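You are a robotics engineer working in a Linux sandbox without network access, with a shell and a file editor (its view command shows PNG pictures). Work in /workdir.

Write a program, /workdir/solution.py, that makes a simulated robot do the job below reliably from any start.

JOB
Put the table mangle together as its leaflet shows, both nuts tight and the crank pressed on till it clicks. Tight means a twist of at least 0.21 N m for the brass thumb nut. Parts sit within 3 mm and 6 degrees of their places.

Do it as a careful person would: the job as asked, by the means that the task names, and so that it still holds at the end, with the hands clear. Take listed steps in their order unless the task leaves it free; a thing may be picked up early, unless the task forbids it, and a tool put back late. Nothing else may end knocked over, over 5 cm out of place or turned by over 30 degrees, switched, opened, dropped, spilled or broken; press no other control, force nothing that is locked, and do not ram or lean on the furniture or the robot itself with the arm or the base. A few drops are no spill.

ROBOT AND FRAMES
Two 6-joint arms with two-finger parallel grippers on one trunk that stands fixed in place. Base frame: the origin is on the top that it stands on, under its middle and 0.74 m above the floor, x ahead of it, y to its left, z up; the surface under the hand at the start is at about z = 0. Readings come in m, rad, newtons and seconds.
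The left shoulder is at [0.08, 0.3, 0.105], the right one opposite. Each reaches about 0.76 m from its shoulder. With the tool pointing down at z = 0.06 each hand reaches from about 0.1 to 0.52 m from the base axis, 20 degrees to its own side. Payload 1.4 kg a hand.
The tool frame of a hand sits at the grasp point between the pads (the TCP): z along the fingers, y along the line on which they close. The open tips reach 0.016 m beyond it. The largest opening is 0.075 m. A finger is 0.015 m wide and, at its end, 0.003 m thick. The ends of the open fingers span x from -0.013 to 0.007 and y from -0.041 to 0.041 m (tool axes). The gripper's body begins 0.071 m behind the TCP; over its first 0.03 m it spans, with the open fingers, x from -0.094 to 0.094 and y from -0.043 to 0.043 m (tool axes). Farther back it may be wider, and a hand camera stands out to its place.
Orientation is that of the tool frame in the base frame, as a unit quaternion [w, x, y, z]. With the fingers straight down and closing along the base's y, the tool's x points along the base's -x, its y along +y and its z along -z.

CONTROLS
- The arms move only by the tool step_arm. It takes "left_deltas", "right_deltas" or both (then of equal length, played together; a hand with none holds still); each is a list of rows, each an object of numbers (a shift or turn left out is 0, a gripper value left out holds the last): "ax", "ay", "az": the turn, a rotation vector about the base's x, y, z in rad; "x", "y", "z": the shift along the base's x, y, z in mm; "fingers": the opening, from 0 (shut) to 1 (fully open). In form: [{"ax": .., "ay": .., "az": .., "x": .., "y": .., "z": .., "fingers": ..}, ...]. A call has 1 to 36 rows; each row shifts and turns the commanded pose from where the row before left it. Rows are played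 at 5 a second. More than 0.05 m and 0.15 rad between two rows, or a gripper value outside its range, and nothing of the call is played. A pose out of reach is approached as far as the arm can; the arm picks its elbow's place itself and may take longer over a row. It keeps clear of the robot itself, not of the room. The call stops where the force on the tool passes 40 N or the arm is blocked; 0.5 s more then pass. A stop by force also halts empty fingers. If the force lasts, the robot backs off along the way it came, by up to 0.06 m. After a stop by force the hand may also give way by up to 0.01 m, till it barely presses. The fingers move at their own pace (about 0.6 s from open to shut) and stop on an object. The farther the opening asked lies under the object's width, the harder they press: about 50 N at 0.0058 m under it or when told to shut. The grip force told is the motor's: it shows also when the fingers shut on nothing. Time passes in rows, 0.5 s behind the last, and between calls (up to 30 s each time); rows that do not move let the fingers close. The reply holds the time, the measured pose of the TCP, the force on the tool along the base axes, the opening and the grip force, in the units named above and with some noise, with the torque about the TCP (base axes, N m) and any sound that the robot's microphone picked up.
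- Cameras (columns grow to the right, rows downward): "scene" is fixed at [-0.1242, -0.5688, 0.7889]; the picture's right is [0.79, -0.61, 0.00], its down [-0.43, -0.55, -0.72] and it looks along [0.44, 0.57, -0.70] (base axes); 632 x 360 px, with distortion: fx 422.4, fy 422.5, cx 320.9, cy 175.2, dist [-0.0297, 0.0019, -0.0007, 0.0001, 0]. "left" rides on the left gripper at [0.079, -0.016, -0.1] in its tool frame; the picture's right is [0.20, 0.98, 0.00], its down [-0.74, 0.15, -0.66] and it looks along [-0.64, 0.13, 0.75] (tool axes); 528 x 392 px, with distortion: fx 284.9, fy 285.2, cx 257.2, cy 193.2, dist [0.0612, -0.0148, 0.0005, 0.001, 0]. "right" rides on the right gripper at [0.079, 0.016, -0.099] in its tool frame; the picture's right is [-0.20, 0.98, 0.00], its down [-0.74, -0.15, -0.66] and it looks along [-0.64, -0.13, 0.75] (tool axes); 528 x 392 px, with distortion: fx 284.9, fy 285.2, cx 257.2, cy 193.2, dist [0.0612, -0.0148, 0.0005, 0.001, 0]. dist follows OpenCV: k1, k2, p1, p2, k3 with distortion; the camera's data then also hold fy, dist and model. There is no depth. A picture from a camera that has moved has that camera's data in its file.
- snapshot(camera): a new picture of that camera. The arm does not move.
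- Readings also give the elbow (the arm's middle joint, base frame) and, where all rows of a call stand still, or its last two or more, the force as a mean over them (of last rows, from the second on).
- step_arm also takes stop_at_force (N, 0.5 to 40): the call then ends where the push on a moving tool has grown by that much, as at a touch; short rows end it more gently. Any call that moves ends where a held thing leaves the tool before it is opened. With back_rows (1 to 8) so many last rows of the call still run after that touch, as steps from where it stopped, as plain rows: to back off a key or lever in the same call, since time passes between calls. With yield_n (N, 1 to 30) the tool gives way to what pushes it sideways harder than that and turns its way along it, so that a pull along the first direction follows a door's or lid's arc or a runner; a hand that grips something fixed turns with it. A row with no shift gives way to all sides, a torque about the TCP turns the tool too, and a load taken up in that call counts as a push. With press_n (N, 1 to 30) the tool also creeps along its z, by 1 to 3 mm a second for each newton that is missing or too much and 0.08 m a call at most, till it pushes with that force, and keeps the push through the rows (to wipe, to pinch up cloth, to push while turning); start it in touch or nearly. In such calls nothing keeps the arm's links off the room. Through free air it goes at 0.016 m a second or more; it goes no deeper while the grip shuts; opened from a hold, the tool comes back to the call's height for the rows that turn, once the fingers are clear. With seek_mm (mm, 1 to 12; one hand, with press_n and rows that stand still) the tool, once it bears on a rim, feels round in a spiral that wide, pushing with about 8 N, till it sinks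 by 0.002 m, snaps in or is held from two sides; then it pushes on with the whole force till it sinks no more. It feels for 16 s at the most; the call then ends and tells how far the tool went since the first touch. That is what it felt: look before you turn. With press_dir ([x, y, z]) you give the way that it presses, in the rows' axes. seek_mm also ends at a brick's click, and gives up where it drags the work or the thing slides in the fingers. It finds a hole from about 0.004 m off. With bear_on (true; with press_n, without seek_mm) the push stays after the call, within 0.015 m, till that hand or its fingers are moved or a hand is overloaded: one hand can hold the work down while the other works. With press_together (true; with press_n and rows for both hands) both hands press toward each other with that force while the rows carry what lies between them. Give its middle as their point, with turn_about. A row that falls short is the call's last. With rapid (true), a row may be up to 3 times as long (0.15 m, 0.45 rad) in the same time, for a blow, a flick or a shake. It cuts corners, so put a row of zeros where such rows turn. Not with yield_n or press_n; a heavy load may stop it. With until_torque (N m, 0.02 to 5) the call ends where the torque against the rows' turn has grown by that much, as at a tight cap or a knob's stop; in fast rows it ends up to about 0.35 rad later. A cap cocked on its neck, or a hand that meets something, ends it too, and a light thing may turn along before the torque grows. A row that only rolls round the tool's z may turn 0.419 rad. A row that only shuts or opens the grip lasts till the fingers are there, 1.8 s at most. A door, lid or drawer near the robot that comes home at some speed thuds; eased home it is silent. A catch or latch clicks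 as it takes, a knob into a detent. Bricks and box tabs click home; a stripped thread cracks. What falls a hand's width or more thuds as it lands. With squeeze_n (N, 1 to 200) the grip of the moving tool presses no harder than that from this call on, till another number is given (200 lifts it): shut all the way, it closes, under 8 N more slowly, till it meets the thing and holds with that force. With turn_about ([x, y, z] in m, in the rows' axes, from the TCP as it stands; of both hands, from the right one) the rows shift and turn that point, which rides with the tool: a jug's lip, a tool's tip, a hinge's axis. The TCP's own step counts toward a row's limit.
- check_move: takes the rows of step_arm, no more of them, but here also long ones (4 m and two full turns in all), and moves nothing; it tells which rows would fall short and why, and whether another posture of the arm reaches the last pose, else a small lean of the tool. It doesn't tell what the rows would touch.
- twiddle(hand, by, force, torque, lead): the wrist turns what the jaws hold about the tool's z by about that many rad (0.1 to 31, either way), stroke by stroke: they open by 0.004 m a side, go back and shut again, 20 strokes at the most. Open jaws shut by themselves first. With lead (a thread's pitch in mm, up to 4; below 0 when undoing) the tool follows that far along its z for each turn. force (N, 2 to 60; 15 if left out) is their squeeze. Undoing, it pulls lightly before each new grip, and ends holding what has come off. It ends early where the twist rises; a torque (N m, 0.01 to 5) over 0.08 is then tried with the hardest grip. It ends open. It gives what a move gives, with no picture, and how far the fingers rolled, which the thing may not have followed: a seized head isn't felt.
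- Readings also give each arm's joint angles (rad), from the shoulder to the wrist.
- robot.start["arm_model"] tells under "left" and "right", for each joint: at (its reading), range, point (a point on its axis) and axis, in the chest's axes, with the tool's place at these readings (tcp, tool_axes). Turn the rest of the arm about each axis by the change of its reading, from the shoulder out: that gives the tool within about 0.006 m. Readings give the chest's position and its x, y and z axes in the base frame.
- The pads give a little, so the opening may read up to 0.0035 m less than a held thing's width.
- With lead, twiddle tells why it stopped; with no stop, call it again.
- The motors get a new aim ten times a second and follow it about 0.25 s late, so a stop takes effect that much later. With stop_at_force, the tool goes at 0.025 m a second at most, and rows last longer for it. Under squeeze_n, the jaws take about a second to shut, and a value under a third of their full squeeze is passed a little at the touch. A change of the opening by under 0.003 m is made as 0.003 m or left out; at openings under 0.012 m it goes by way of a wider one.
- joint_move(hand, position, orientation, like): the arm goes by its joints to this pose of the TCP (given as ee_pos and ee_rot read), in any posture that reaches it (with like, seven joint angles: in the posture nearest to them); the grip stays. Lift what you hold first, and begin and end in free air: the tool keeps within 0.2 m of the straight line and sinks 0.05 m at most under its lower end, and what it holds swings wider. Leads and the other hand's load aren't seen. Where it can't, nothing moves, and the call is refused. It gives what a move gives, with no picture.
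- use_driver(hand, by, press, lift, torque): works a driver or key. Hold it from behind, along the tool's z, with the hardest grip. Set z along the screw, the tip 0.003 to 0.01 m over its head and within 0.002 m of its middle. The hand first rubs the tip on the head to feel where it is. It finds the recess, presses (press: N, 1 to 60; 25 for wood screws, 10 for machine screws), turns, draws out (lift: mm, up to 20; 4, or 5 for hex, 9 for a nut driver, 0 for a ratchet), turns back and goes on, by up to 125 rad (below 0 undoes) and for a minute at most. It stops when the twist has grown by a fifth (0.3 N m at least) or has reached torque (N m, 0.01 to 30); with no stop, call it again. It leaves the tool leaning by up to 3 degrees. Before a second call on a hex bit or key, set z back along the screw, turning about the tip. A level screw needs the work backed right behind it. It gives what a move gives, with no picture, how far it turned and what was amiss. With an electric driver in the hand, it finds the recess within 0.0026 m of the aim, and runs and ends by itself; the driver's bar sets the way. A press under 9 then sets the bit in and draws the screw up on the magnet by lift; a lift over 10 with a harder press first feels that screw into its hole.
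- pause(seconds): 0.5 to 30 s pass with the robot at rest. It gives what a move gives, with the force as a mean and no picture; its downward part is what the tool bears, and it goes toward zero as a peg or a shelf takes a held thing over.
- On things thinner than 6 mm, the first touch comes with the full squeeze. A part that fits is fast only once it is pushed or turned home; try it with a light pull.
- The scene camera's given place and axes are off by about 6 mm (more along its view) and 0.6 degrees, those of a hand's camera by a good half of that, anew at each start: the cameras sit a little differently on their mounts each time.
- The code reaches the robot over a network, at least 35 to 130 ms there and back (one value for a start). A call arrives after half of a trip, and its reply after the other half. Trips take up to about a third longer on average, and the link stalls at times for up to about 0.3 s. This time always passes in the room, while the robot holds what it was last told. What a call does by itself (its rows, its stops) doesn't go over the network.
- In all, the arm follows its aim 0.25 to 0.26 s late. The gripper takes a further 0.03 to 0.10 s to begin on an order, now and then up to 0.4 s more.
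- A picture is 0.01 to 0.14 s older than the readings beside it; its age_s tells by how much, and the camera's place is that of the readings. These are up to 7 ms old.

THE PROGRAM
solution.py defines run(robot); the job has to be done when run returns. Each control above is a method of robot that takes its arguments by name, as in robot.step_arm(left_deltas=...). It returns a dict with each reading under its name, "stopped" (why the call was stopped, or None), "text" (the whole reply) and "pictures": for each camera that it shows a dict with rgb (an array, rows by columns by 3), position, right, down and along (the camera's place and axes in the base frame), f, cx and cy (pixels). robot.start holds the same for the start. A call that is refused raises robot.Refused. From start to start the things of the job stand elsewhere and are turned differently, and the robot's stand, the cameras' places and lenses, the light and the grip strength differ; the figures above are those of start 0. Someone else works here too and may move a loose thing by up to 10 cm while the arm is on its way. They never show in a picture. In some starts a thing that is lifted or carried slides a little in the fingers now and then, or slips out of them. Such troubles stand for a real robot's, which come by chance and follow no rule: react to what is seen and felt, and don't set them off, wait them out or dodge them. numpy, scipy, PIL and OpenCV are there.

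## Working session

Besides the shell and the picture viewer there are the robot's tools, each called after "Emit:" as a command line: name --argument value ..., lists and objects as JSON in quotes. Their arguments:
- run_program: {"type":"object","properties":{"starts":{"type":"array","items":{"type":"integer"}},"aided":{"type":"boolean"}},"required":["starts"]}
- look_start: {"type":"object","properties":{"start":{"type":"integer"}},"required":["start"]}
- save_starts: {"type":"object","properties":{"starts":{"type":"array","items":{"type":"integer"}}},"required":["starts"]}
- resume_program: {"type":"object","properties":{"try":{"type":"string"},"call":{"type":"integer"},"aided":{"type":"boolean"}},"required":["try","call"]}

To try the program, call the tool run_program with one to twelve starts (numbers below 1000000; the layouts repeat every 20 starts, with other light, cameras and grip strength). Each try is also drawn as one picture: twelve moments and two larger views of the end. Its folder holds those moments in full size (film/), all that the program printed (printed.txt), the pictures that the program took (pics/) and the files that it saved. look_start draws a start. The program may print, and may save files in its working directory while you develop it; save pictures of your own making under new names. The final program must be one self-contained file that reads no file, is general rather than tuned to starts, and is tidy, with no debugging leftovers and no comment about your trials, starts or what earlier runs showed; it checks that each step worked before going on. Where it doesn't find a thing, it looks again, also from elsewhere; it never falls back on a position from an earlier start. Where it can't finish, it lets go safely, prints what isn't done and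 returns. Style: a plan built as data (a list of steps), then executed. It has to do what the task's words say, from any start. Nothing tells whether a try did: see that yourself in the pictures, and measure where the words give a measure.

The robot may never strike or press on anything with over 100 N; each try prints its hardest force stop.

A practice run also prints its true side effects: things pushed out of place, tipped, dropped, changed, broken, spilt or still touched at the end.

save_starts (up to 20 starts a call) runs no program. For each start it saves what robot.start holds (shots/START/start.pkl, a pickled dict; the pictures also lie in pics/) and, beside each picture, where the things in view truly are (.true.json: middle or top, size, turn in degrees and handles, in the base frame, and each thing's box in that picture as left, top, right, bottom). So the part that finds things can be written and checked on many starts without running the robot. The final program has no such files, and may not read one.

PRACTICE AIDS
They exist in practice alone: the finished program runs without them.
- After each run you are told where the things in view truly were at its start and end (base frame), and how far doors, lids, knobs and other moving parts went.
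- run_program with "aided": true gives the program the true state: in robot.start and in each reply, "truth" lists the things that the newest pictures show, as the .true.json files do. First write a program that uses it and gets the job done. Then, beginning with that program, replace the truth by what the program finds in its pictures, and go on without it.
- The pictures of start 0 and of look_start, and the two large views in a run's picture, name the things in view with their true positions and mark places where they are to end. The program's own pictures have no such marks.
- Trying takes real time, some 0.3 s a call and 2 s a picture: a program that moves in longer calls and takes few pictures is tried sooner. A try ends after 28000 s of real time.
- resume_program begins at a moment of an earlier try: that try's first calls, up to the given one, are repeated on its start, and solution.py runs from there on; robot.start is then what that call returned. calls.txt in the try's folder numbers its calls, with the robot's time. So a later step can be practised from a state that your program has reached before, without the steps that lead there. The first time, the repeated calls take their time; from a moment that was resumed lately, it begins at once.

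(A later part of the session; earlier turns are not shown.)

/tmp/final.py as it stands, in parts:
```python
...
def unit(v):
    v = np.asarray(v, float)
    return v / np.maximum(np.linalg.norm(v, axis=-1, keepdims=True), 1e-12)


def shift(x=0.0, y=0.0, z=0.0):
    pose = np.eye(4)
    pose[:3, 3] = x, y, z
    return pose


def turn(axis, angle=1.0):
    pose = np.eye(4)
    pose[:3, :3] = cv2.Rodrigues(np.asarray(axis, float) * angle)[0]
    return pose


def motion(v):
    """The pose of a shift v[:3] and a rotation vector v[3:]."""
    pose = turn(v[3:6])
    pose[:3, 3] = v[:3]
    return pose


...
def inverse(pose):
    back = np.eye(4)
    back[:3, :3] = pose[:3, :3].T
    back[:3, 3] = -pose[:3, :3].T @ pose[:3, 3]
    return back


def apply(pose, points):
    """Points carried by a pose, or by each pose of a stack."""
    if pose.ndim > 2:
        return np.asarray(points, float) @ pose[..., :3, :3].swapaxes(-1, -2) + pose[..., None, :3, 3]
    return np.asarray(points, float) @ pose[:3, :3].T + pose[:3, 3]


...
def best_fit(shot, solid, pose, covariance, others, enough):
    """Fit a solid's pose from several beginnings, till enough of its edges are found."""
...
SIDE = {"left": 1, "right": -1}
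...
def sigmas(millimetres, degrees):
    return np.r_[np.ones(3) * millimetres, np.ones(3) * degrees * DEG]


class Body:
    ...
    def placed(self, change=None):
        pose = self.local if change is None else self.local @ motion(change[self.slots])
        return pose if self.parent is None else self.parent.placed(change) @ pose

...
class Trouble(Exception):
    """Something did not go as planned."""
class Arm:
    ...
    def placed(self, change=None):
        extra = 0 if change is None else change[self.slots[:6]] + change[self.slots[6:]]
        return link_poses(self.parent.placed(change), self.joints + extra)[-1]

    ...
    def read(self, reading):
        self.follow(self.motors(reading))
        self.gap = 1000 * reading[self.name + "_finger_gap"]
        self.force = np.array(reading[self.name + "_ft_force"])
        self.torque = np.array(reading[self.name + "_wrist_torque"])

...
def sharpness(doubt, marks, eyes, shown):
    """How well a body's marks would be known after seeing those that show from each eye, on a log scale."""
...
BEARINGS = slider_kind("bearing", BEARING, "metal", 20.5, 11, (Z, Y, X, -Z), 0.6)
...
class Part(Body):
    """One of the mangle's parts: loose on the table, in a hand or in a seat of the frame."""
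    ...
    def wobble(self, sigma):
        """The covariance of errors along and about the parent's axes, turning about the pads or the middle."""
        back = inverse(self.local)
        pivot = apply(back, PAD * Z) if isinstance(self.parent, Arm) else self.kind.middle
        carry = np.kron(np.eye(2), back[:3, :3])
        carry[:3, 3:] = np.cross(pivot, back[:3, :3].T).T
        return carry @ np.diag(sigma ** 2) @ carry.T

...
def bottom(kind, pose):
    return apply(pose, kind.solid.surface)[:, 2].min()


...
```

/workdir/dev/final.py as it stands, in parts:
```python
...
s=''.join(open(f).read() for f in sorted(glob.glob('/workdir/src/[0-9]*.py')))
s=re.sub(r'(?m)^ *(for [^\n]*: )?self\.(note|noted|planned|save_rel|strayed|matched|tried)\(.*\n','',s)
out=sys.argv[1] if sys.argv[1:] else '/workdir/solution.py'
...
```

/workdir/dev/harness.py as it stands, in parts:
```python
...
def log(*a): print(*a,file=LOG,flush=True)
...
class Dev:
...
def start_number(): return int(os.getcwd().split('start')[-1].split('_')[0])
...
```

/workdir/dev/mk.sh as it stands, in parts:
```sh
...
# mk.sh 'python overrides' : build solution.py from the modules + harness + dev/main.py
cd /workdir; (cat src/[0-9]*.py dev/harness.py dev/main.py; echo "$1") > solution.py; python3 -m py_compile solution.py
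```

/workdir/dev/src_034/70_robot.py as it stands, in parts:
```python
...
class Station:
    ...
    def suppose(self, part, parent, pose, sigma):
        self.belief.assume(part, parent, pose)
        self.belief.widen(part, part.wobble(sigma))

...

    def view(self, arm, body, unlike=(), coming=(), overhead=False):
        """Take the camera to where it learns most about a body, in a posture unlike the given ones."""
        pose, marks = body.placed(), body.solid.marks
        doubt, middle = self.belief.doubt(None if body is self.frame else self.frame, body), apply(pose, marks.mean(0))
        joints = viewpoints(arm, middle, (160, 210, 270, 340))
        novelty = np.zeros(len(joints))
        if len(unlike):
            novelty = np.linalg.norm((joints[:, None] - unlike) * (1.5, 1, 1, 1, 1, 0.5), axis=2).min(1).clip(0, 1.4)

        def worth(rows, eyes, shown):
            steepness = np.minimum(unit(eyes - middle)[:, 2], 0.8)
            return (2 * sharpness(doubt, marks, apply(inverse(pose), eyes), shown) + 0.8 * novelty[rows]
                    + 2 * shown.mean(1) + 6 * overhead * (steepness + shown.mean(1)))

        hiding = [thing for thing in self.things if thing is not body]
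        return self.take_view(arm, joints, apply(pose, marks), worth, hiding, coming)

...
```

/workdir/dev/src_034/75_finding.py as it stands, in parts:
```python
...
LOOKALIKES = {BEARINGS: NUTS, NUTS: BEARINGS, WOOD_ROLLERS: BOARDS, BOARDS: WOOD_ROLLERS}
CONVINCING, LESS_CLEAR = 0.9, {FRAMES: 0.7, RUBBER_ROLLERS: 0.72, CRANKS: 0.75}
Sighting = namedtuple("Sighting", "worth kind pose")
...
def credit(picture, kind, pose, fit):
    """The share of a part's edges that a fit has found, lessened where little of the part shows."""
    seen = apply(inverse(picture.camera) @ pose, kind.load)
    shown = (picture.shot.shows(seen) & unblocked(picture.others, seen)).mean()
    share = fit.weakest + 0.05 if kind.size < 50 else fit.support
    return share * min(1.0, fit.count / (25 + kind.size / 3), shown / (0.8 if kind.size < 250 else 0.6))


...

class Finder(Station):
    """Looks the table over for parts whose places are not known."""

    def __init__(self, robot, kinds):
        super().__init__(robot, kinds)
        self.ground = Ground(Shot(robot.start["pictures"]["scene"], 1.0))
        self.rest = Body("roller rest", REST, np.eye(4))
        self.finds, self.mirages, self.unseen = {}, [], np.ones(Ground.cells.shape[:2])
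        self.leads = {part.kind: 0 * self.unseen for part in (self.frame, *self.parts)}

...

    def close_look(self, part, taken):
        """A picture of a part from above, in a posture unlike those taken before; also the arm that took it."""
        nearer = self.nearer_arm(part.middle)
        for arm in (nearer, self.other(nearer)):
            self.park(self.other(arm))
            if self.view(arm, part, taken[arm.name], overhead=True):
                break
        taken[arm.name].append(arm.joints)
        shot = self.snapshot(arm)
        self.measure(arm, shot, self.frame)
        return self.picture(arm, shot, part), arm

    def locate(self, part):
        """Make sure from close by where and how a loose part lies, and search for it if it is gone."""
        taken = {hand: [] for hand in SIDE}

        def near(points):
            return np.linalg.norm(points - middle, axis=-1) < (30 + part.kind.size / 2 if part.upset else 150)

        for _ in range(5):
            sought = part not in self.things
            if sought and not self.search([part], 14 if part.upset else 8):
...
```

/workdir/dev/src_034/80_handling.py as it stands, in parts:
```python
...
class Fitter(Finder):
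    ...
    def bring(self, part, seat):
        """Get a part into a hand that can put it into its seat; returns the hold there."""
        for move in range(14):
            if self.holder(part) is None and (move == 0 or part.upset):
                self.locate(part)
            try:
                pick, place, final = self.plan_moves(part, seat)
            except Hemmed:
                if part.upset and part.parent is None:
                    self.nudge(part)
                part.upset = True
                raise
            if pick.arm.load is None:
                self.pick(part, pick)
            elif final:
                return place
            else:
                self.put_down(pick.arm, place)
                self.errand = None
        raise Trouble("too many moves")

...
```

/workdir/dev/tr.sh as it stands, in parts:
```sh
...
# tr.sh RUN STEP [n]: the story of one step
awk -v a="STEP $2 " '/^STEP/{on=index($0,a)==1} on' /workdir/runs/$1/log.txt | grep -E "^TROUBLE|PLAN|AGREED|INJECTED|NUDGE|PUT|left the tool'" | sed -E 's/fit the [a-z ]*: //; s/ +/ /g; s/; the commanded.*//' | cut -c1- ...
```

```bash
cd /workdir && python3 - <<'E'
import re
def sub(f,a,b):
    s=open(f).read();assert s.count(a)==1,(f,a,s.count(a));open(f,'w').write(s.replace(a,b))
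sub('src/70_robot.py','''    def view(self, arm, body, unlike=(), coming=(), overhead=False):
        """Take the camera to where it learns most about a body, in a posture unlike the given ones."""
''','''    def view(self, arm, body, unlike=(), coming=(), aspect=None):
        """Take the camera to where it learns most about a body, in a new posture; `aspect` rates the ways to it."""
''')
sub('src/70_robot.py','''            steepness = np.minimum(unit(eyes - middle)[:, 2], 0.8)
            return (2 * sharpness(doubt, marks, apply(inverse(pose), eyes), shown) + 0.8 * novelty[rows]
                    + 2 * shown.mean(1) + 6 * overhead * (steepness + shown.mean(1)))
''','''            suits = aspect(unit(eyes - middle)) + shown.mean(1) if aspect else 0
            return (2 * sharpness(doubt, marks, apply(inverse(pose), eyes), shown) + 0.8 * novelty[rows]
                    + 2 * shown.mean(1) + 6 * suits)
''')
sub('src/75_finding.py','''    def close_look(self, part, taken):
        """A picture of a part from above, in a posture unlike those taken before; also the arm that took it."""
''','''    def close_look(self, part, taken, aspect=from_above):
        """A picture of a part from close by, in a posture unlike those taken before; also the arm that took it."""
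''')
sub('src/75_finding.py','taken[arm.name], overhead=True)','taken[arm.name], aspect=aspect)')
sub('src/75_finding.py','''class Finder(Station):
''','''def try_upright(picture, kind, pose):
    """The share of a part's edges that a picture shows near a pose, with little freedom to turn."""
    doubt = Part(kind).wobble(sigmas(3, 3))
    fit = best_fit(picture.shot, kind.solid, inverse(picture.camera) @ pose, doubt, picture.others, 0.9)
    return credit(picture, kind, pose @ motion(fit.values), fit)


def from_above(ways):
    return np.minimum(ways[:, 2], 0.8)


class Finder(Station):
''')
sub('src/75_finding.py','''    def locate(self, part):
''','''    def find_notch(self, part):
        """Make sure from its broad side which way a bearing's notch points; there is no taking it out of its slot."""
        pose, pivot, taken = part.placed(), shift(z=12), {hand: [] for hand in SIDE}
        turned = [pose @ pivot @ turn(Y, quarter * math.pi / 2) @ inverse(pivot) for quarter in range(4)]
        turned = [shift(z=bottom(BEARINGS, pose) - bottom(BEARINGS, each)) @ each for each in turned]

        def broadside(ways):
            return 2 * np.minimum(np.abs(ways @ pose[:3, 1]), 0.8) + np.minimum(ways[:, 2], 0.4)

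        scores = np.zeros(4)
        for count in range(4):
            picture, _ = self.close_look(part, taken, broadside)
            scores += [try_upright(picture, BEARINGS, each) for each in turned]
            self.scored(picture, pose, scores)
            if count and np.diff(np.sort(scores))[-1] > CLEAR_LEAD:
                self.suppose(part, None, turned[scores.argmax()], sigmas((2, 2, 1.5), (1, 1, 2)))
                return
        raise Trouble("the bearing's notch is not to be made out")

    def locate(self, part):
''')
sub('src/75_finding.py','''CONVINCING, LESS_CLEAR = 0.9,''','''CLEAR_LEAD = 0.15
CONVINCING, LESS_CLEAR = 0.9,''')
sub('src/80_handling.py','''                self.locate(part)
            try:
''','''                self.locate(part)
                if part.kind is BEARINGS and part.upset:
                    self.find_notch(part)
            try:
''')
sub('dev/final.py','|matched|tried)','|matched|tried|scored)')
open('dev/harness.py','a').write('''
def upname(T):
    u=T[2,:3];k=np.abs(u).argmax();return '%s%s(%.0f)'%('+-'[int(u[k]<0)] if k==2 else '+','xyz'[k],np.degrees(np.arccos(min(1,abs(u[k])))))
def _scored(s,picture,pose,scores):
    w=unit(picture.camera[:3,3]-pose[:3,3]);log('   NOTCH #%d'%picture.shot.n,upname(pose),scores,'face %.2f up %.2f d %.0f'%(abs(w@pose[:3,1]),w[2],np.linalg.norm(picture.camera[:3,3]-pose[:3,3])))
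    pickle.dump(pose,open('scans/%d_notch.pkl'%picture.shot.n,'wb'))
Dev.scored=_scored
''')
E
cat > dev/lie.py <<'E'
LAST=6;CLEAR_LEAD=0.15
class J(Dev,Assembler):
    lies=None
    def locate(s,part):
        if s.lies is None or s.lies[0]!=s.step: s.lies=[s.step,1+(start_number()+s.step)%2,0]
        part.upset=True;super().locate(part)
    def find_notch(s,part):
        super().find_notch(part)
        if s.lies[2]<s.lies[1] and abs(part.local[2,1])<0.5 and part.local[2,2]>-0.5:
            q=2 if s.lies[2] and part.local[2,2]<0.5 else 1;s.lies[2]+=1;pv=shift(z=12);T=part.local@pv@turn(Y,q*math.pi/2)@inverse(pv)
            T=shift(z=bottom(BEARINGS,part.local)-bottom(BEARINGS,T))@T;log('  LIE',upname(part.local),'->',upname(T));s.suppose(part,None,T,sigmas((2,2,1.5),(1,1,2)))
    def put_down(s,arm,hold):
        part=arm.load;super().put_down(arm,hold);part.upset=True
E
dev/mk.sh "$(cat dev/lie.py)" && echo ok
```

```text
ok
```

Emit:
run_program --starts '[616,601,603,605,607,609,613,614,618,619]' --aided false

```text
start 616: the program ran to its end; ended at 499 s after 238 calls; force stops 0; side effects: none; picture: runs/037_start616/film.png
truly, at the start (base frame, m): mangle frame middle [0.453, 0.054, 0.091], turned -82.0 degrees; bronze bearing middle [0.254, -0.359, 0.016], turned -172.0 degrees; pressure block middle [0.295, -0.248, 0.023], turned -82.0 degrees; coil spring middle [0.349, -0.241, 0.017], turned -82.0 degrees; bronze bearing middle [0.235, -0.294, 0.016], turned 108.0 degrees; pressure block middle [0.305, -0.32, 0.023], turned -82.0 degrees; coil spring middle [0.358, -0.312, 0.017], turned -82.0 degrees; wooden roller middle [0.23, 0.05, 0.032], turned 0.0 degrees; rubber roller middle [0.306, 0.038, 0.032], turned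 0.0 degrees; feed board middle [0.343, 0.388, 0.015], turned 7.0 degrees; feed board middle [0.353, 0.309, 0.015], turned 7.0 degrees; top beam middle [0.331, 0.479, 0.02], turned 7.0 degrees; brass thumb nut middle [0.4, -0.234, 0.012], turned -82.0 degrees; brass thumb nut middle [0.41, -0.305, 0.012], turned -82.0 degrees; mangle crank middle [0.473, -0.26, 0.015], turned 7.0 degrees; small parts tray middle [0.364, -0.276, 0.006], turned -82.0 degrees
truly, at the end (base frame, m): mangle frame middle [0.453, 0.054, 0.091], turned -82.0 degrees; bronze bearing middle [0.435, 0.177, 0.048], turned 98.0 degrees; pressure block middle [0.295, -0.249, 0.023], turned -82.0 degrees; pressure block middle [0.305, -0.32, 0.023], turned -82.0 degrees; coil spring middle [0.359, -0.312, 0.017], turned -82.0 degrees; wooden roller middle [0.23, 0.05, 0.032], turned 0.0 degrees; rubber roller middle [0.306, 0.038, 0.032], turned 0.0 degrees; feed board middle [0.343, 0.388, 0.015], turned 7.0 degrees; feed board middle [0.353, 0.309, 0.015], turned 7.0 degrees; top beam middle [0.331, 0.479, 0.02], turned 7.0 degrees; mangle crank middle [0.473, -0.26, 0.015], turned 7.0 degrees
DONE

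start 601: the program ran to its end; ended at 958 s after 339 calls; force stops 0; side effects: none; picture: runs/037_start601/film.png
truly, at the start (base frame, m): mangle frame middle [0.453, -0.021, 0.091], turned -90.0 degrees; bronze bearing middle [0.248, -0.354, 0.016], turned -90.0 degrees; pressure block middle [0.306, -0.354, 0.023], turned -90.0 degrees; coil spring middle [0.36, -0.354, 0.017], turned -90.0 degrees; bronze bearing middle [0.223, -0.489, 0.012], turned -123.0 degrees; pressure block middle [0.306, -0.426, 0.023], turned -90.0 degrees; coil spring middle [0.36, -0.426, 0.017], turned -90.0 degrees; wooden roller middle [0.219, -0.065, 0.032], turned 14.0 degrees; rubber roller middle [0.295, -0.057, 0.032], turned 14.0 degrees; feed board middle [0.362, 0.282, 0.015], turned -3.0 degrees; feed board middle [0.357, 0.202, 0.015], turned -3.0 degrees; top beam middle [0.367, 0.373, 0.02], turned -3.0 degrees; brass thumb nut middle [0.412, -0.354, 0.012], turned -90.0 degrees; brass thumb nut middle [0.412, -0.426, 0.012], turned -90.0 degrees; mangle crank middle [0.48, -0.39, 0.015], turned -1.0 degrees; long parts tray middle [0.362, 0.292, 0.006], turned -93.0 degrees
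truly, at the end (base frame, m): mangle frame middle [0.453, -0.021, 0.091], turned -90.0 degrees; bronze bearing middle [0.453, 0.103, 0.046], turned -90.0 degrees; pressure block middle [0.305, -0.355, 0.023], turned -94.0 degrees; coil spring middle [0.359, -0.357, 0.017], turned -89.0 degrees; bronze bearing middle [0.452, -0.145, 0.046], turned -91.0 degrees; coil spring middle [0.36, -0.429, 0.017], turned -89.0 degrees; wooden roller middle [0.219, -0.065, 0.032], turned 14.0 degrees; rubber roller middle [0.295, -0.057, 0.032], turned 14.0 degrees; feed board middle [0.362, 0.282, 0.015], turned -3.0 degrees; feed board middle [0.357, 0.202, 0.015], turned -3.0 degrees; top beam middle [0.367, 0.373, 0.02], turned -3.0 degrees; brass thumb nut middle [0.411, -0.357, 0.012], turned -89.0 degrees; brass thumb nut middle [0.412, -0.428, 0.012], turned -89.0 degrees; mangle crank middle [0.48, -0.391, 0.015], turned 0.0 degrees
DONE

start 603: the program ran to its end; ended at 2273 s after 826 calls; force stops 0; side effects: none; picture: runs/037_start603/film.png
truly, at the start (base frame, m): mangle frame middle [0.402, 0.251, 0.091], turned -95.0 degrees; bronze bearing middle [0.064, -0.136, 0.012], turned -105.0 degrees; pressure block middle [0.264, -0.017, 0.023], turned -89.0 degrees; coil spring middle [0.318, -0.017, 0.017], turned -89.0 degrees; bronze bearing middle [0.185, -0.204, 0.012], turned 97.0 degrees; pressure block middle [0.265, -0.089, 0.023], turned -89.0 degrees; coil spring middle [0.319, -0.089, 0.017], turned -89.0 degrees; wooden roller middle [0.186, 0.233, 0.032], turned -2.0 degrees; rubber roller middle [0.262, 0.22, 0.032], turned -2.0 degrees; feed board middle [0.281, 0.56, 0.015], turned -4.0 degrees; feed board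 middle [0.276, 0.48, 0.015], turned -4.0 degrees; top beam middle [0.287, 0.652, 0.02], turned -4.0 degrees; brass thumb nut middle [0.37, -0.016, 0.012], turned -89.0 degrees; brass thumb nut middle [0.371, -0.088, 0.012], turned -89.0 degrees; mangle crank middle [0.438, -0.051, 0.015], turned 0.0 degrees; yellow t-shirt middle [0.333, -0.301, 0.032], its own corners (two of the hem, then the upper outer ends) [[0.254, -0.305, 0.001], [0.326, -0.297, 0.001], [0.382, -0.399, 0.001], [0.278, -0.224, 0.001]], the middle of its top edge [0.417, -0.323, 0.005], 21% lying open
truly, at the end (base frame, m): mangle frame middle [0.402, 0.251, 0.091], turned -95.0 degrees; pressure block middle [0.264, -0.017, 0.023], turned -89.0 degrees; coil spring middle [0.318, -0.017, 0.017], turned -89.0 degrees; pressure block middle [0.265, -0.089, 0.023], turned -89.0 degrees; coil spring middle [0.319, -0.089, 0.017], turned -89.0 degrees; wooden roller middle [0.186, 0.233, 0.032], turned -2.0 degrees; rubber roller middle [0.262, 0.22, 0.032], turned -2.0 degrees; feed board middle [0.281, 0.56, 0.015], turned -4.0 degrees; feed board middle [0.276, 0.48, 0.015], turned -4.0 degrees; top beam middle [0.287, 0.652, 0.02], turned -4.0 degrees; brass thumb nut middle [0.37, -0.016, 0.012], turned -89.0 degrees; brass thumb nut middle [0.371, -0.088, 0.012], turned -89.0 degrees; mangle crank middle [0.438, -0.051, 0.015], turned 0.0 degrees
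FAILED fit the right bearing

start 605: the program ran to its end; ended at 778 s after 336 calls; force stops 0; side effects: none; picture: runs/037_start605/film.png
truly, at the start (base frame, m): mangle frame middle [0.446, 0.106, 0.091], turned -89.0 degrees; bronze bearing middle [0.265, -0.242, 0.016], turned 8.0 degrees; pressure block middle [0.325, -0.209, 0.023], turned -91.0 degrees; coil spring middle [0.379, -0.209, 0.017], turned -91.0 degrees; bronze bearing middle [0.161, -0.303, 0.012], turned 120.0 degrees; pressure block middle [0.324, -0.281, 0.023], turned -91.0 degrees; coil spring middle [0.378, -0.281, 0.017], turned -91.0 degrees; wooden roller middle [0.232, 0.049, 0.032], turned 0.0 degrees; rubber roller middle [0.308, 0.038, 0.032], turned 0.0 degrees; feed board middle [0.319, 0.417, 0.015], turned -3.0 degrees; feed board middle [0.315, 0.337, 0.015], turned -3.0 degrees; top beam middle [0.323, 0.509, 0.02], turned -3.0 degrees; brass thumb nut middle [0.431, -0.21, 0.012], turned -91.0 degrees; brass thumb nut middle [0.43, -0.282, 0.012], turned -91.0 degrees; mangle crank middle [0.499, -0.246, 0.015], turned -2.0 degrees; small parts tray middle [0.389, -0.245, 0.006], turned -91.0 degrees
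truly, at the end (base frame, m): mangle frame middle [0.446, 0.106, 0.091], turned -89.0 degrees; pressure block middle [0.329, -0.208, 0.023], turned -90.0 degrees; bronze bearing middle [0.444, 0.229, 0.046], turned -90.0 degrees; pressure block middle [0.328, -0.28, 0.023], turned -91.0 degrees; wooden roller middle [0.232, 0.049, 0.032], turned 0.0 degrees; rubber roller middle [0.308, 0.038, 0.032], turned 0.0 degrees; feed board middle [0.319, 0.417, 0.015], turned -3.0 degrees; feed board middle [0.315, 0.337, 0.015], turned -3.0 degrees; top beam middle [0.323, 0.509, 0.02], turned -3.0 degrees; mangle crank middle [0.505, -0.244, 0.016], turned -2.0 degrees
DONE

start 607: the program ran to its end; ended at 720 s after 300 calls; force stops 0; side effects: none; picture: runs/037_start607/film.png
truly, at the start (base frame, m): mangle frame middle [0.444, 0.204, 0.091], turned -85.0 degrees; bronze bearing middle [0.145, -0.227, 0.012], turned -163.0 degrees; pressure block middle [0.318, -0.098, 0.023], turned -87.0 degrees; coil spring middle [0.372, -0.095, 0.017], turned -87.0 degrees; bronze bearing middle [0.123, -0.177, 0.012], turned 146.0 degrees; pressure block middle [0.321, -0.17, 0.023], turned -87.0 degrees; coil spring middle [0.375, -0.167, 0.017], turned -87.0 degrees; wooden roller middle [0.228, 0.205, 0.032], turned -1.0 degrees; rubber roller middle [0.303, 0.192, 0.032], turned -1.0 degrees; feed board middle [0.368, 0.567, 0.015], turned 1.0 degrees; feed board middle [0.369, 0.487, 0.015], turned 1.0 degrees; top beam middle [0.366, 0.659, 0.02], turned 1.0 degrees; brass thumb nut middle [0.424, -0.093, 0.012], turned -87.0 degrees; brass thumb nut middle [0.427, -0.165, 0.012], turned -87.0 degrees; mangle crank middle [0.494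, -0.126, 0.015], turned 2.0 degrees; yellow t-shirt middle [0.383, -0.351, 0.032], its own corners (two of the hem, then the upper outer ends) [[0.304, -0.355, 0.001], [0.376, -0.347, 0.001], [0.432, -0.449, 0.001], [0.328, -0.274, 0.001]], the middle of its top edge [0.467, -0.373, 0.005], 21% lying open
truly, at the end (base frame, m): mangle frame middle [0.444, 0.204, 0.091], turned -85.0 degrees; bronze bearing middle [0.433, 0.327, 0.046], turned -85.0 degrees; pressure block middle [0.318, -0.098, 0.023], turned -87.0 degrees; coil spring middle [0.372, -0.095, 0.017], turned -87.0 degrees; bronze bearing middle [0.454, 0.08, 0.048], turned 95.0 degrees; pressure block middle [0.321, -0.17, 0.023], turned -87.0 degrees; coil spring middle [0.375, -0.167, 0.017], turned -87.0 degrees; wooden roller middle [0.228, 0.205, 0.032], turned -1.0 degrees; rubber roller middle [0.303, 0.192, 0.032], turned -1.0 degrees; feed board middle [0.368, 0.567, 0.015], turned 1.0 degrees; feed board middle [0.369, 0.487, 0.015], turned 1.0 degrees; top beam middle [0.366, 0.659, 0.02], turned 1.0 degrees; brass thumb nut middle [0.424, -0.093, 0.012], turned -87.0 degrees; brass thumb nut middle [0.427, -0.165, 0.012], turned -87.0 degrees; mangle crank middle [0.494, -0.126, 0.015], turned 2.0 degrees
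DONE

start 609: the program ran to its end; ended at 2313 s after 781 calls; force stops 0; side effects: none; picture: runs/037_start609/film.png
truly, at the start (base frame, m): mangle frame middle [0.452, 0.024, 0.091], turned -87.0 degrees; bronze bearing middle [0.225, -0.352, 0.016], turned 129.0 degrees; pressure block middle [0.286, -0.313, 0.023], turned -86.0 degrees; coil spring middle [0.34, -0.309, 0.017], turned -86.0 degrees; bronze bearing middle [0.127, -0.43, 0.012], turned -131.0 degrees; pressure block middle [0.291, -0.385, 0.023], turned -86.0 degrees; coil spring middle [0.344, -0.381, 0.017], turned -86.0 degrees; wooden roller middle [0.211, 0.005, 0.032], turned 13.0 degrees; rubber roller middle [0.288, 0.011, 0.032], turned 13.0 degrees; feed board middle [0.301, 0.352, 0.015], turned 5.0 degrees; feed board middle [0.309, 0.272, 0.015], turned 5.0 degrees; top beam middle [0.293, 0.444, 0.02], turned 5.0 degrees; brass thumb nut middle [0.392, -0.306, 0.012], turned -86.0 degrees; brass thumb nut middle [0.396, -0.378, 0.012], turned -86.0 degrees; mangle crank middle [0.462, -0.337, 0.015], turned 3.0 degrees; small parts tray middle [0.352, -0.345, 0.006], turned -86.0 degrees
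truly, at the end (base frame, m): mangle frame middle [0.452, 0.024, 0.091], turned -87.0 degrees; pressure block middle [0.283, -0.31, 0.023], turned -86.0 degrees; coil spring middle [0.34, -0.31, 0.017], turned -86.0 degrees; pressure block middle [0.291, -0.385, 0.023], turned -86.0 degrees; coil spring middle [0.345, -0.382, 0.017], turned -86.0 degrees; wooden roller middle [0.211, 0.005, 0.032], turned 13.0 degrees; rubber roller middle [0.288, 0.011, 0.032], turned 13.0 degrees; feed board middle [0.301, 0.352, 0.015], turned 5.0 degrees; feed board middle [0.309, 0.272, 0.015], turned 5.0 degrees; top beam middle [0.293, 0.444, 0.02], turned 5.0 degrees; brass thumb nut middle [0.392, -0.306, 0.012], turned -86.0 degrees; brass thumb nut middle [0.397, -0.378, 0.012], turned -86.0 degrees; mangle crank middle [0.462, -0.337, 0.015], turned 3.0 degrees
FAILED fit the right bearing

start 613: the program ran to its end; ended at 604 s after 247 calls; force stops 0; side effects: none; picture: runs/037_start613/film.png
truly, at the start (base frame, m): mangle frame middle [0.45, -0.048, 0.091], turned -97.0 degrees; bronze bearing middle [0.235, -0.357, 0.016], turned 83.0 degrees; pressure block middle [0.285, -0.336, 0.023], turned -90.0 degrees; coil spring middle [0.339, -0.336, 0.017], turned -90.0 degrees; bronze bearing middle [0.12, -0.473, 0.012], turned -102.0 degrees; pressure block middle [0.285, -0.408, 0.023], turned -90.0 degrees; coil spring middle [0.339, -0.408, 0.017], turned -90.0 degrees; wooden roller middle [0.219, -0.086, 0.032], turned 5.0 degrees; rubber roller middle [0.296, -0.09, 0.032], turned 5.0 degrees; feed board middle [0.327, 0.297, 0.015], turned -6.0 degrees; feed board middle [0.319, 0.218, 0.015], turned -6.0 degrees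; top beam middle [0.336, 0.389, 0.02], turned -6.0 degrees; brass thumb nut middle [0.391, -0.336, 0.012], turned -90.0 degrees; brass thumb nut middle [0.391, -0.408, 0.012], turned -90.0 degrees; mangle crank middle [0.459, -0.372, 0.015], turned -1.0 degrees; long parts tray middle [0.328, 0.307, 0.006], turned -96.0 degrees
truly, at the end (base frame, m): mangle frame middle [0.45, -0.048, 0.091], turned -97.0 degrees; bronze bearing middle [0.436, -0.171, 0.046], turned 84.0 degrees; pressure block middle [0.285, -0.337, 0.023], turned -90.0 degrees; coil spring middle [0.339, -0.337, 0.017], turned -90.0 degrees; bronze bearing middle [0.464, 0.075, 0.048], turned -96.0 degrees; pressure block middle [0.285, -0.409, 0.023], turned -90.0 degrees; coil spring middle [0.339, -0.409, 0.017], turned -90.0 degrees; wooden roller middle [0.219, -0.086, 0.032], turned 5.0 degrees; rubber roller middle [0.296, -0.09, 0.032], turned 5.0 degrees; feed board middle [0.327, 0.297, 0.015], turned -6.0 degrees; feed board middle [0.319, 0.218, 0.015], turned -6.0 degrees; top beam middle [0.336, 0.389, 0.02], turned -6.0 degrees; brass thumb nut middle [0.391, -0.337, 0.012], turned -90.0 degrees; brass thumb nut middle [0.391, -0.409, 0.012], turned -90.0 degrees; mangle crank middle [0.459, -0.372, 0.015], turned -1.0 degrees
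DONE

start 614: the program ran to its end; ended at 672 s after 265 calls; force stops 0; side effects: none; picture: runs/037_start614/film.png
truly, at the start (base frame, m): mangle frame middle [0.433, 0.121, 0.091], turned -89.0 degrees; bronze bearing middle [0.154, -0.305, 0.012], turned 151.0 degrees; pressure block middle [0.318, -0.187, 0.023], turned -91.0 degrees; coil spring middle [0.372, -0.188, 0.017], turned -91.0 degrees; bronze bearing middle [0.258, -0.258, 0.016], turned -91.0 degrees; pressure block middle [0.316, -0.259, 0.023], turned -91.0 degrees; coil spring middle [0.37, -0.26, 0.017], turned -91.0 degrees; wooden roller middle [0.224, 0.07, 0.032], turned 0.0 degrees; rubber roller middle [0.3, 0.058, 0.032], turned 0.0 degrees; feed board middle [0.333, 0.447, 0.015], turned 3.0 degrees; feed board middle [0.337, 0.367, 0.015], turned 3.0 degrees; top beam middle [0.329, 0.539, 0.02], turned 3.0 degrees; brass thumb nut middle [0.423, -0.19, 0.012], turned -91.0 degrees; brass thumb nut middle [0.422, -0.262, 0.012], turned -91.0 degrees; mangle crank middle [0.491, -0.227, 0.015], turned -2.0 degrees; small parts tray middle [0.381, -0.225, 0.006], turned -91.0 degrees
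truly, at the end (base frame, m): mangle frame middle [0.433, 0.121, 0.091], turned -89.0 degrees; bronze bearing middle [0.432, 0.245, 0.046], turned -89.0 degrees; pressure block middle [0.317, -0.189, 0.023], turned -91.0 degrees; coil spring middle [0.371, -0.19, 0.017], turned -91.0 degrees; pressure block middle [0.316, -0.26, 0.023], turned -94.0 degrees; coil spring middle [0.37, -0.262, 0.017], turned -91.0 degrees; wooden roller middle [0.224, 0.07, 0.032], turned 0.0 degrees; rubber roller middle [0.3, 0.058, 0.032], turned 0.0 degrees; feed board middle [0.333, 0.447, 0.015], turned 3.0 degrees; feed board middle [0.337, 0.367, 0.015], turned 3.0 degrees; top beam middle [0.329, 0.539, 0.02], turned 3.0 degrees; brass thumb nut middle [0.422, -0.191, 0.012], turned -91.0 degrees; brass thumb nut middle [0.422, -0.263, 0.012], turned -91.0 degrees; mangle crank middle [0.49, -0.227, 0.015], turned -2.0 degrees
DONE

start 618: the program ran to its end; ended at 614 s after 247 calls; force stops 0; side effects: none; picture: runs/037_start618/film.png
truly, at the start (base frame, m): mangle frame middle [0.392, -0.015, 0.091], turned -87.0 degrees; bronze bearing middle [0.204, -0.362, 0.016], turned -90.0 degrees; pressure block middle [0.262, -0.362, 0.023], turned -90.0 degrees; coil spring middle [0.316, -0.362, 0.017], turned -90.0 degrees; bronze bearing middle [0.102, -0.426, 0.012], turned -4.0 degrees; pressure block middle [0.262, -0.434, 0.023], turned -90.0 degrees; coil spring middle [0.316, -0.434, 0.017], turned -90.0 degrees; wooden roller middle [0.166, -0.025, 0.032], turned -2.0 degrees; rubber roller middle [0.241, -0.039, 0.032], turned -2.0 degrees; feed board middle [0.276, 0.314, 0.015], turned -4.0 degrees; feed board middle [0.294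, 0.233, 0.015], turned 0.0 degrees; top beam middle [0.295, 0.405, 0.02], turned 0.0 degrees; brass thumb nut middle [0.368, -0.362, 0.012], turned -90.0 degrees; brass thumb nut middle [0.368, -0.434, 0.012], turned -90.0 degrees; mangle crank middle [0.436, -0.397, 0.015], turned -1.0 degrees; long parts tray middle [0.295, 0.323, 0.006], turned -90.0 degrees
truly, at the end (base frame, m): mangle frame middle [0.392, -0.015, 0.091], turned -87.0 degrees; pressure block middle [0.262, -0.364, 0.023], turned -89.0 degrees; coil spring middle [0.316, -0.364, 0.017], turned -89.0 degrees; bronze bearing middle [0.384, 0.109, 0.048], turned 95.0 degrees; pressure block middle [0.263, -0.436, 0.023], turned -89.0 degrees; coil spring middle [0.317, -0.436, 0.017], turned -89.0 degrees; wooden roller middle [0.166, -0.025, 0.032], turned -2.0 degrees; rubber roller middle [0.241, -0.039, 0.032], turned -2.0 degrees; feed board middle [0.276, 0.314, 0.015], turned -4.0 degrees; feed board middle [0.294, 0.233, 0.015], turned 0.0 degrees; top beam middle [0.295, 0.405, 0.02], turned 0.0 degrees; brass thumb nut middle [0.368, -0.364, 0.012], turned -89.0 degrees; brass thumb nut middle [0.369, -0.435, 0.012], turned -89.0 degrees; mangle crank middle [0.437, -0.398, 0.015], turned 0.0 degrees
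DONE

start 619: the program ran to its end; ended at 2172 s after 733 calls; force stops 0; side effects: none; picture: runs/037_start619/film.png
truly, at the start (base frame, m): mangle frame middle [0.452, 0.024, 0.091], turned -96.0 degrees; bronze bearing middle [0.154, -0.452, 0.012], turned -11.0 degrees; pressure block middle [0.303, -0.279, 0.023], turned -97.0 degrees; coil spring middle [0.356, -0.286, 0.017], turned -97.0 degrees; bronze bearing middle [0.254, -0.461, 0.012], turned 5.0 degrees; pressure block middle [0.294, -0.351, 0.023], turned -97.0 degrees; coil spring middle [0.347, -0.358, 0.017], turned -97.0 degrees; wooden roller middle [0.227, 0.01, 0.032], turned 2.0 degrees; rubber roller middle [0.304, 0.001, 0.032], turned 2.0 degrees; feed board middle [0.359, 0.335, 0.015], turned 4.0 degrees; feed board middle [0.331, 0.264, 0.015], turned 7.0 degrees; top beam middle [0.352, 0.426, 0.02], turned 4.0 degrees; brass thumb nut middle [0.408, -0.293, 0.012], turned -97.0 degrees; brass thumb nut middle [0.399, -0.364, 0.012], turned -97.0 degrees; mangle crank middle [0.471, -0.337, 0.015], turned -8.0 degrees; long parts tray middle [0.359, 0.345, 0.006], turned -86.0 degrees
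truly, at the end (base frame, m): mangle frame middle [0.452, 0.024, 0.091], turned -96.0 degrees; bronze bearing middle [0.438, -0.099, 0.075], turned -96.0 degrees; pressure block middle [0.303, -0.279, 0.023], turned -97.0 degrees; coil spring middle [0.356, -0.286, 0.017], turned -97.0 degrees; pressure block middle [0.294, -0.351, 0.023], turned -97.0 degrees; coil spring middle [0.347, -0.358, 0.017], turned -97.0 degrees; wooden roller middle [0.227, 0.01, 0.032], turned 2.0 degrees; rubber roller middle [0.304, 0.001, 0.032], turned 2.0 degrees; feed board middle [0.359, 0.335, 0.015], turned 4.0 degrees; feed board middle [0.331, 0.264, 0.015], turned 7.0 degrees; top beam middle [0.352, 0.426, 0.02], turned 4.0 degrees; brass thumb nut middle [0.408, -0.293, 0.012], turned -97.0 degrees; brass thumb nut middle [0.399, -0.364, 0.012], turned -97.0 degrees; mangle crank middle [0.471, -0.337, 0.015], turned -8.0 degrees
FAILED fit the right bearing
```

```bash
cd /workdir && cp dev/final_034.py solution.py && for s in 616 601 605 607 613 614 618; do echo "== $s"; grep -E "^STEP [45]|NOTCH|LIE|^TROUBLE|  PUT|REL seat" runs/037_start$s/log.txt | sed -E 's/ +/ /g; s/fit the [a-z ]*: //' | awk '/NOTCH/{last=$0; n++; next} {if(last){print last, "(" n ")"; last=""; n=0}; print}' | cut -c1-110 | grep -v PUT; done
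```

```text
== 616
STEP 4 fit the right bearing #55 t133
 NOTCH #66 -z(16) [0.98 0.49 1.24 0.53] face 0.90 up 0.38 d 206 (2)
 LIE +z(16) -> +x(16)
TROUBLE #84 there is something under the bearing 
 NOTCH #106 +z(1) [1.41 0.68 1.07 0.7 ] face 0.67 up 0.67 d 278 (2)
 REL seat True bearing [ 0.1 -124. 34.9] [ 0.1 0.2 -0.4]
STEP 5 fit the left bearing #141 t327
 NOTCH #153 +z(1) [1.26 0.63 0.93 0.68] face 0.70 up 0.67 d 278 (2)
 LIE +z(1) -> +x(1)
 REL seat True bearing [ 0. 123.7 35.5] [ -0. 0.4 -179.8]
== 601
STEP 4 fit the right bearing #62 t174
 NOTCH #72 +z(1) [0.28 0.83 0.34 0.27] face 0.76 up 0.66 d 347 (2)
 LIE +x(1) -> -z(1)
TROUBLE #75 the bearing is not where it was 
 NOTCH #92 +y(26) [1.16 0.9 1.28 0.93] face 0.84 up 0.93 d 205 (4)
TROUBLE #92 the bearing's notch is not to be made out 
 NOTCH #102 +z(2) [1.02 0.62 0.77 0.62] face 0.91 up 0.45 d 346 (2)
 LIE +z(2) -> +x(2)
 NOTCH #132 +z(1) [1.68 0.66 1.07 0.7 ] face 0.87 up 0.45 d 347 (2)
 NOTCH #161 +z(2) [1.43 0.72 1.05 0.68] face 0.85 up 0.45 d 345 (2)
 REL seat False bearing [ 0. -124. 34.] [ 0. 0. 180.]
 REL seat True bearing [ -0.1 -124. 34.8] [ 0.4 -0.6 180. ]
STEP 5 fit the left bearing #198 t558
 NOTCH #208 +z(1) [1.44 0.86 1.05 0.73] face 0.75 up 0.66 d 347 (2)
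 LIE +z(1) -> +x(1)
TROUBLE #225 stopped in row 36 (right hand): the held thing left the tool; the commanded pose is now the measu
 NOTCH #245 +y(2) [1.14 0.64 0.91 0.7 ] face 0.82 up 0.81 d 275 (2)
TROUBLE #256 no way to bring the bearing to its place 
 NOTCH #268 +y(1) [1.01 0.56 0.82 0.61] face 0.80 up 0.81 d 274 (2)
 NOTCH #304 +z(4) [1.57 0.71 1.11 0.73] face 0.80 up 0.46 d 278 (2)
 REL seat True bearing [ -0. 124.1 35. ] [ 0.2 0.3 -179.9]
== 605
STEP 4 fit the right bearing #75 t194
 NOTCH #88 +z(1) [1.8 0.91 1.22 0.88] face 0.73 up 0.67 d 277 (2)
 LIE +z(1) -> +x(1)
 NOTCH #123 +z(1) [1.46 0.71 1.24 0.75] face 0.70 up 0.67 d 279 (2)
 LIE +z(1) -> +x(1)
TROUBLE #137 the fingers do not get round the bearing 
 NOTCH #152 +z(1) [1.39 0.77 1.19 0.79] face 0.65 up 0.67 d 219 (2)
 REL seat True bearing [ -0.1 -124.1 35. ] [-0.2 -0.1 0.1]
STEP 5 fit the left bearing #188 t465
 NOTCH #202 +z(1) [1.7 0.87 1.26 0.85] face 0.65 up 0.67 d 276 (2)
 LIE +z(1) -> +x(1)
TROUBLE #215 the fingers do not get round the bearing 
 NOTCH #238 +z(1) [1.79 0.79 1.18 0.87] face 0.75 up 0.66 d 276 (2)
 NOTCH #287 +z(1) [1.64 0.83 1.18 0.82] face 0.54 up 0.83 d 279 (2)
 REL seat False bearing [ 0. 124. 34.] [ -0. 0. 180.]
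 REL seat True bearing [ 0.1 124. 34.8] [ -0.1 0.1 179.7]
== 607
STEP 4 fit the right bearing #61 t136
 NOTCH #82 +z(0) [1.81 0.93 1.2 0.9 ] face 0.73 up 0.66 d 346 (2)
 LIE +z(0) -> +x(0)
 REL seat False bearing [ 0. -124. 34.] [ 0. 0. 180.]
 REL seat False bearing [ -0. -124. 34.] [ 0. 0. 180.]
 REL seat True bearing [ -0.3 -124.1 35.7] [ -1.4 -1.5 179.8]
STEP 5 fit the left bearing #163 t355
 NOTCH #174 +z(1) [1.53 0.94 1.28 0.74] face 0.64 up 0.67 d 277 (2)
 LIE +z(1) -> +x(1)
TROUBLE #198 there is something under the bearing 
 NOTCH #230 -z(7) [1.09 1.5 0.61 1.72] face 0.92 up 0.38 d 204 (2)
 NOTCH #263 +x(1) [1.45 0.65 0.98 0.6 ] face 0.86 up 0.42 d 341 (2)
 REL seat True bearing [ 0. 124.1 35.4] [ 0.1 0.2 -180. ]
== 613
STEP 4 fit the right bearing #57 t133
 NOTCH #68 +z(1) [1.75 0.67 0.99 0.68] face 0.88 up 0.45 d 346 (2)
 LIE +z(1) -> +x(1)
 NOTCH #98 +z(1) [1.5 0.96 1.19 0.92] face 0.53 up 0.67 d 279 (2)
 LIE +z(1) -> +x(1)
 NOTCH #132 +z(2) [1.51 0.79 1.08 0.79] face 0.67 up 0.67 d 278 (2)
 REL seat False bearing [ 0. -124. 34.] [ 0. -0. 180.]
 REL seat True bearing [ -0. -124.1 34.9] [ 0. -0.3 -179.9]
STEP 5 fit the left bearing #171 t435
 NOTCH #181 +z(1) [1.49 0.79 1.11 0.7 ] face 0.76 up 0.66 d 278 (2)
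 LIE +z(1) -> +x(1)
 REL seat False bearing [ -0. 124. 34.] [ 0. -0. 180.]
 REL seat True bearing [ 0.1 123.9 40.4] [ 0.2 -0.2 179.8]
 REL seat False bearing [ 0. 124. 34.] [ 0. -0. 180.]
 REL seat True bearing [ -0.6 123.7 36.2] [ 2.1 1. -179.9]
== 614
STEP 4 fit the right bearing #67 t158
 NOTCH #79 +z(0) [1.4 0.7 1.16 0.65] face 0.76 up 0.47 d 215 (2)
 LIE +z(0) -> +x(0)
 REL seat False bearing [ -0. -124. 34.] [ -0. -0. 180.]
 REL seat False bearing [ 0. -124. 34.] [ 0. -0. 180.]
 REL seat True bearing [ -0.1 -124.2 37.2] [ -0.4 0. 180. ]
STEP 5 fit the left bearing #131 t291
 NOTCH #143 +x(4) [0.72 1.35 0.71 1.14] face 0.72 up 0.65 d 268 (2)
 LIE +z(4) -> +x(4)
TROUBLE #156 the fingers do not get round the bearing 
 NOTCH #170 +z(1) [1.36 0.69 1.16 0.71] face 0.65 up 0.67 d 278 (2)
 LIE +z(1) -> +x(1)
TROUBLE #181 no way to bring the bearing to its place 
 NOTCH #194 +z(3) [1.36 0.67 1.17 0.7 ] face 0.73 up 0.45 d 276 (2)
 NOTCH #225 +z(1) [1.76 0.89 1.13 0.67] face 0.72 up 0.68 d 220 (2)
 REL seat False bearing [ 0. 124. 34.] [ -0. -0. 180.]
 REL seat True bearing [ 0. 124. 34.5] [ -0.2 0. -179.9]
== 618
STEP 4 fit the right bearing #71 t192
 NOTCH #83 +z(2) [1.7 0.7 1.07 0.73] face 0.85 up 0.45 d 345 (2)
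 LIE +z(2) -> +x(2)
 NOTCH #128 +x(5) [0.68 1.65 0.61 1.15] face 0.77 up 0.64 d 212 (2)
 REL seat True bearing [ 0.1 -124. 34.6] [ -0.5 -0.3 -179.9]
STEP 5 fit the left bearing #163 t423
 NOTCH #177 +z(2) [1.8 0.82 1.03 0.8 ] face 0.71 up 0.67 d 279 (2)
 LIE +z(2) -> +x(2)
 REL seat False bearing [ 0. 124. 34.] [ 0. -0. 180.]
 REL seat True bearing [ -0. 123.8 42.5] [ 0.1 0.3 179.8]
 REL seat False bearing [ 0. 124. 34.] [ 0. -0. 180.]
 REL seat False bearing [ -0. 124. 34.] [ 0. 0. 180.]
 REL seat True bearing [ -0.2 124.1 35.7] [ 0.7 -1. -179.8]
```

```bash
cd /workdir && for s in 603 609 619; do echo "== $s"; grep -E "^STEP [45]|NOTCH|LIE|^TROUBLE|  PUT|REL seat|NUDGE" runs/037_start$s/log.txt | sed -E 's/ +/ /g; s/fit the [a-z ]*: //' | awk '/NOTCH/{last=$0; n++; next} {if(last){print last, "(" n ")"; last=""; n=0}; print}' | cut -c1-100 | head -32; done
```

```text
== 603
STEP 4 fit the right bearing #87 t257
 NOTCH #98 +z(0) [1.73 0.65 1.05 0.67] face 0.89 up 0.45 d 344 (2)
 LIE +z(0) -> +x(0)
 REL seat False bearing [ 0. -124. 34.] [ -0. -0. 180.]
 REL seat False bearing [ 0. -124. 34.] [ 0. -0. 180.]
 REL seat True bearing [ 0.2 -124. 37.6] [ -0.2 0.2 -179.8]
 REL seat True bearing [ 0.2 -123.9 37.9] [ -0.6 0.4 -179.8]
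 REL seat True bearing [ 0.4 -124.1 38.4] [ -0.7 0.5 -180. ]
TROUBLE #193 the bearing does not sit in its place 
 NOTCH #248 +y(27) [1.35 1.05 1.29 0.99] face 0.90 up 0.80 d 271 (4)
TROUBLE #248 the bearing's notch is not to be made out 
TROUBLE #289 the bearing is not to be found 
TROUBLE #330 the bearing is not to be found 
 NOTCH #343 +z(0) [1.69 0.93 1.2 0.91] face 0.54 up 0.67 d 279 (2)
 LIE +z(0) -> +x(0)
 PUT bearing [ 125.1 -148.1 13.5] [ 52.4 78.5 -52.4] lean 0
 NOTCH #377 +z(1) [1.69 0.77 1.16 0.7 ] face 0.65 up 0.69 d 219 (2)
 PUT bearing [ 130. -160. 0.] [ 0. 0. 45.] lean 0
 NOTCH #410 +z(0) [1.81 0.8 1.17 0.82] face 0.74 up 0.67 d 276 (2)
 REL seat False bearing [ 0. -124. 34.] [ 0. -0. 180.]
 REL seat False bearing [ 0. -124. 34.] [ 0. -0. 180.]
 REL seat False bearing [ 0. -124. 34.] [ 0. -0. 180.]
 REL seat False bearing [ -0. -124. 34.] [ 0. -0. 180.]
 REL seat False bearing [ 0. -124. 34.] [ 0. -0. 180.]
TROUBLE #462 the bearing does not sit in its place 
TROUBLE #503 the bearing is not to be found 
TROUBLE #542 the bearing is not to be found 
TROUBLE #582 the bearing is not to be found 
TROUBLE #626 the bearing is not to be found 
TROUBLE #671 the bearing is not to be found 
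TROUBLE #706 the bearing is not to be found 
TROUBLE #748 the bearing is not to be found 
== 609
STEP 4 fit the right bearing #88 t214
 NOTCH #98 +z(1) [1.66 0.68 0.95 0.72] face 0.73 up 0.67 d 220 (2)
 LIE +z(1) -> +x(1)
 REL seat False bearing [ 0. -124. 34.] [ 0. -0. 180.]
 REL seat False bearing [ 0. -124. 34.] [ 0. -0. 180.]
 REL seat False bearing [ 0. -124. 34.] [ 0. -0. 180.]
 REL seat False bearing [ 0. -124. 34.] [ 0. -0. 180.]
 REL seat False bearing [ 0. -124. 34.] [ 0. -0. 180.]
TROUBLE #177 the bearing does not sit in its place 
 NOTCH #192 +z(1) [1.69 0.66 0.99 0.67] face 0.75 up 0.67 d 277 (2)
 LIE +z(1) -> +x(1)
 REL seat False bearing [ -0. -124. 34.] [ 0. 0. 180.]
 REL seat False bearing [ 0. -124. 34.] [ 0. 0. 180.]
 REL seat False bearing [ -0. -124. 34.] [ 0. 0. 180.]
 REL seat False bearing [ 0. -124. 34.] [ 0. 0. 180.]
 REL seat False bearing [ -0. -124. 34.] [ 0. 0. 180.]
TROUBLE #242 the bearing does not sit in its place 
TROUBLE #283 the bearing is not to be found 
TROUBLE #323 the bearing is not to be found 
TROUBLE #363 the bearing is not to be found 
TROUBLE #408 the bearing is not to be found 
TROUBLE #448 the bearing is not to be found 
TROUBLE #523 the bearing is not to be found 
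TROUBLE #565 the bearing is not to be found 
TROUBLE #609 the bearing is not to be found 
TROUBLE #652 the bearing is not to be found 
TROUBLE #694 the bearing is not to be found 
TROUBLE #741 the bearing is not to be found 
TROUBLE #780 the bearing is not to be found 
== 619
STEP 4 fit the right bearing #104 t303
 NOTCH #116 +z(1) [1.66 0.86 1.24 0.79] face 0.81 up 0.45 d 344 (2)
 LIE +z(1) -> +x(1)
 REL seat True bearing [ -0.3 -124.6 39.5] [ 1. 0.8 -178.9]
 REL seat False bearing [ 0. -124. 34.] [ 0. 0. 180.]
 REL seat False bearing [ 0. -124. 34.] [ 0. 0. 180.]
 REL seat True bearing [ -0. -123.8 42.1] [ -0. -0.3 179.8]
 REL seat True bearing [ -0.3 -124.2 37.6] [ 1.3 0.2 -179.8]
TROUBLE #168 the bearing does not sit in its place 
TROUBLE #214 the bearing is not to be found 
 NOTCH #225 +z(1) [1.88 0.86 1.22 0.84] face 0.74 up 0.67 d 278 (2)
 LIE +z(1) -> +x(1)
 REL seat False bearing [ 0. -124. 34.] [ 0. -0. 180.]
 REL seat False bearing [ 0. -124. 34.] [ 0. -0. 180.]
 REL seat False bearing [ -0. -124. 34.] [ 0. -0. 180.]
 REL seat False bearing [ 0. -124. 34.] [ 0. -0. 180.]
 REL seat False bearing [ 0. -124. 34.] [ 0. -0. 180.]
TROUBLE #273 the bearing does not sit in its place 
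TROUBLE #317 the bearing is not to be found 
TROUBLE #360 the bearing is not to be found 
TROUBLE #404 the bearing is not to be found 
TROUBLE #449 the bearing is not to be found 
TROUBLE #489 the bearing is not to be found 
TROUBLE #530 the bearing is not to be found 
TROUBLE #572 the bearing is not to be found 
TROUBLE #612 the bearing is not to be found 
TROUBLE #655 the bearing is not to be found 
TROUBLE #691 the bearing is not to be found 
TROUBLE #732 the bearing is not to be found 
```

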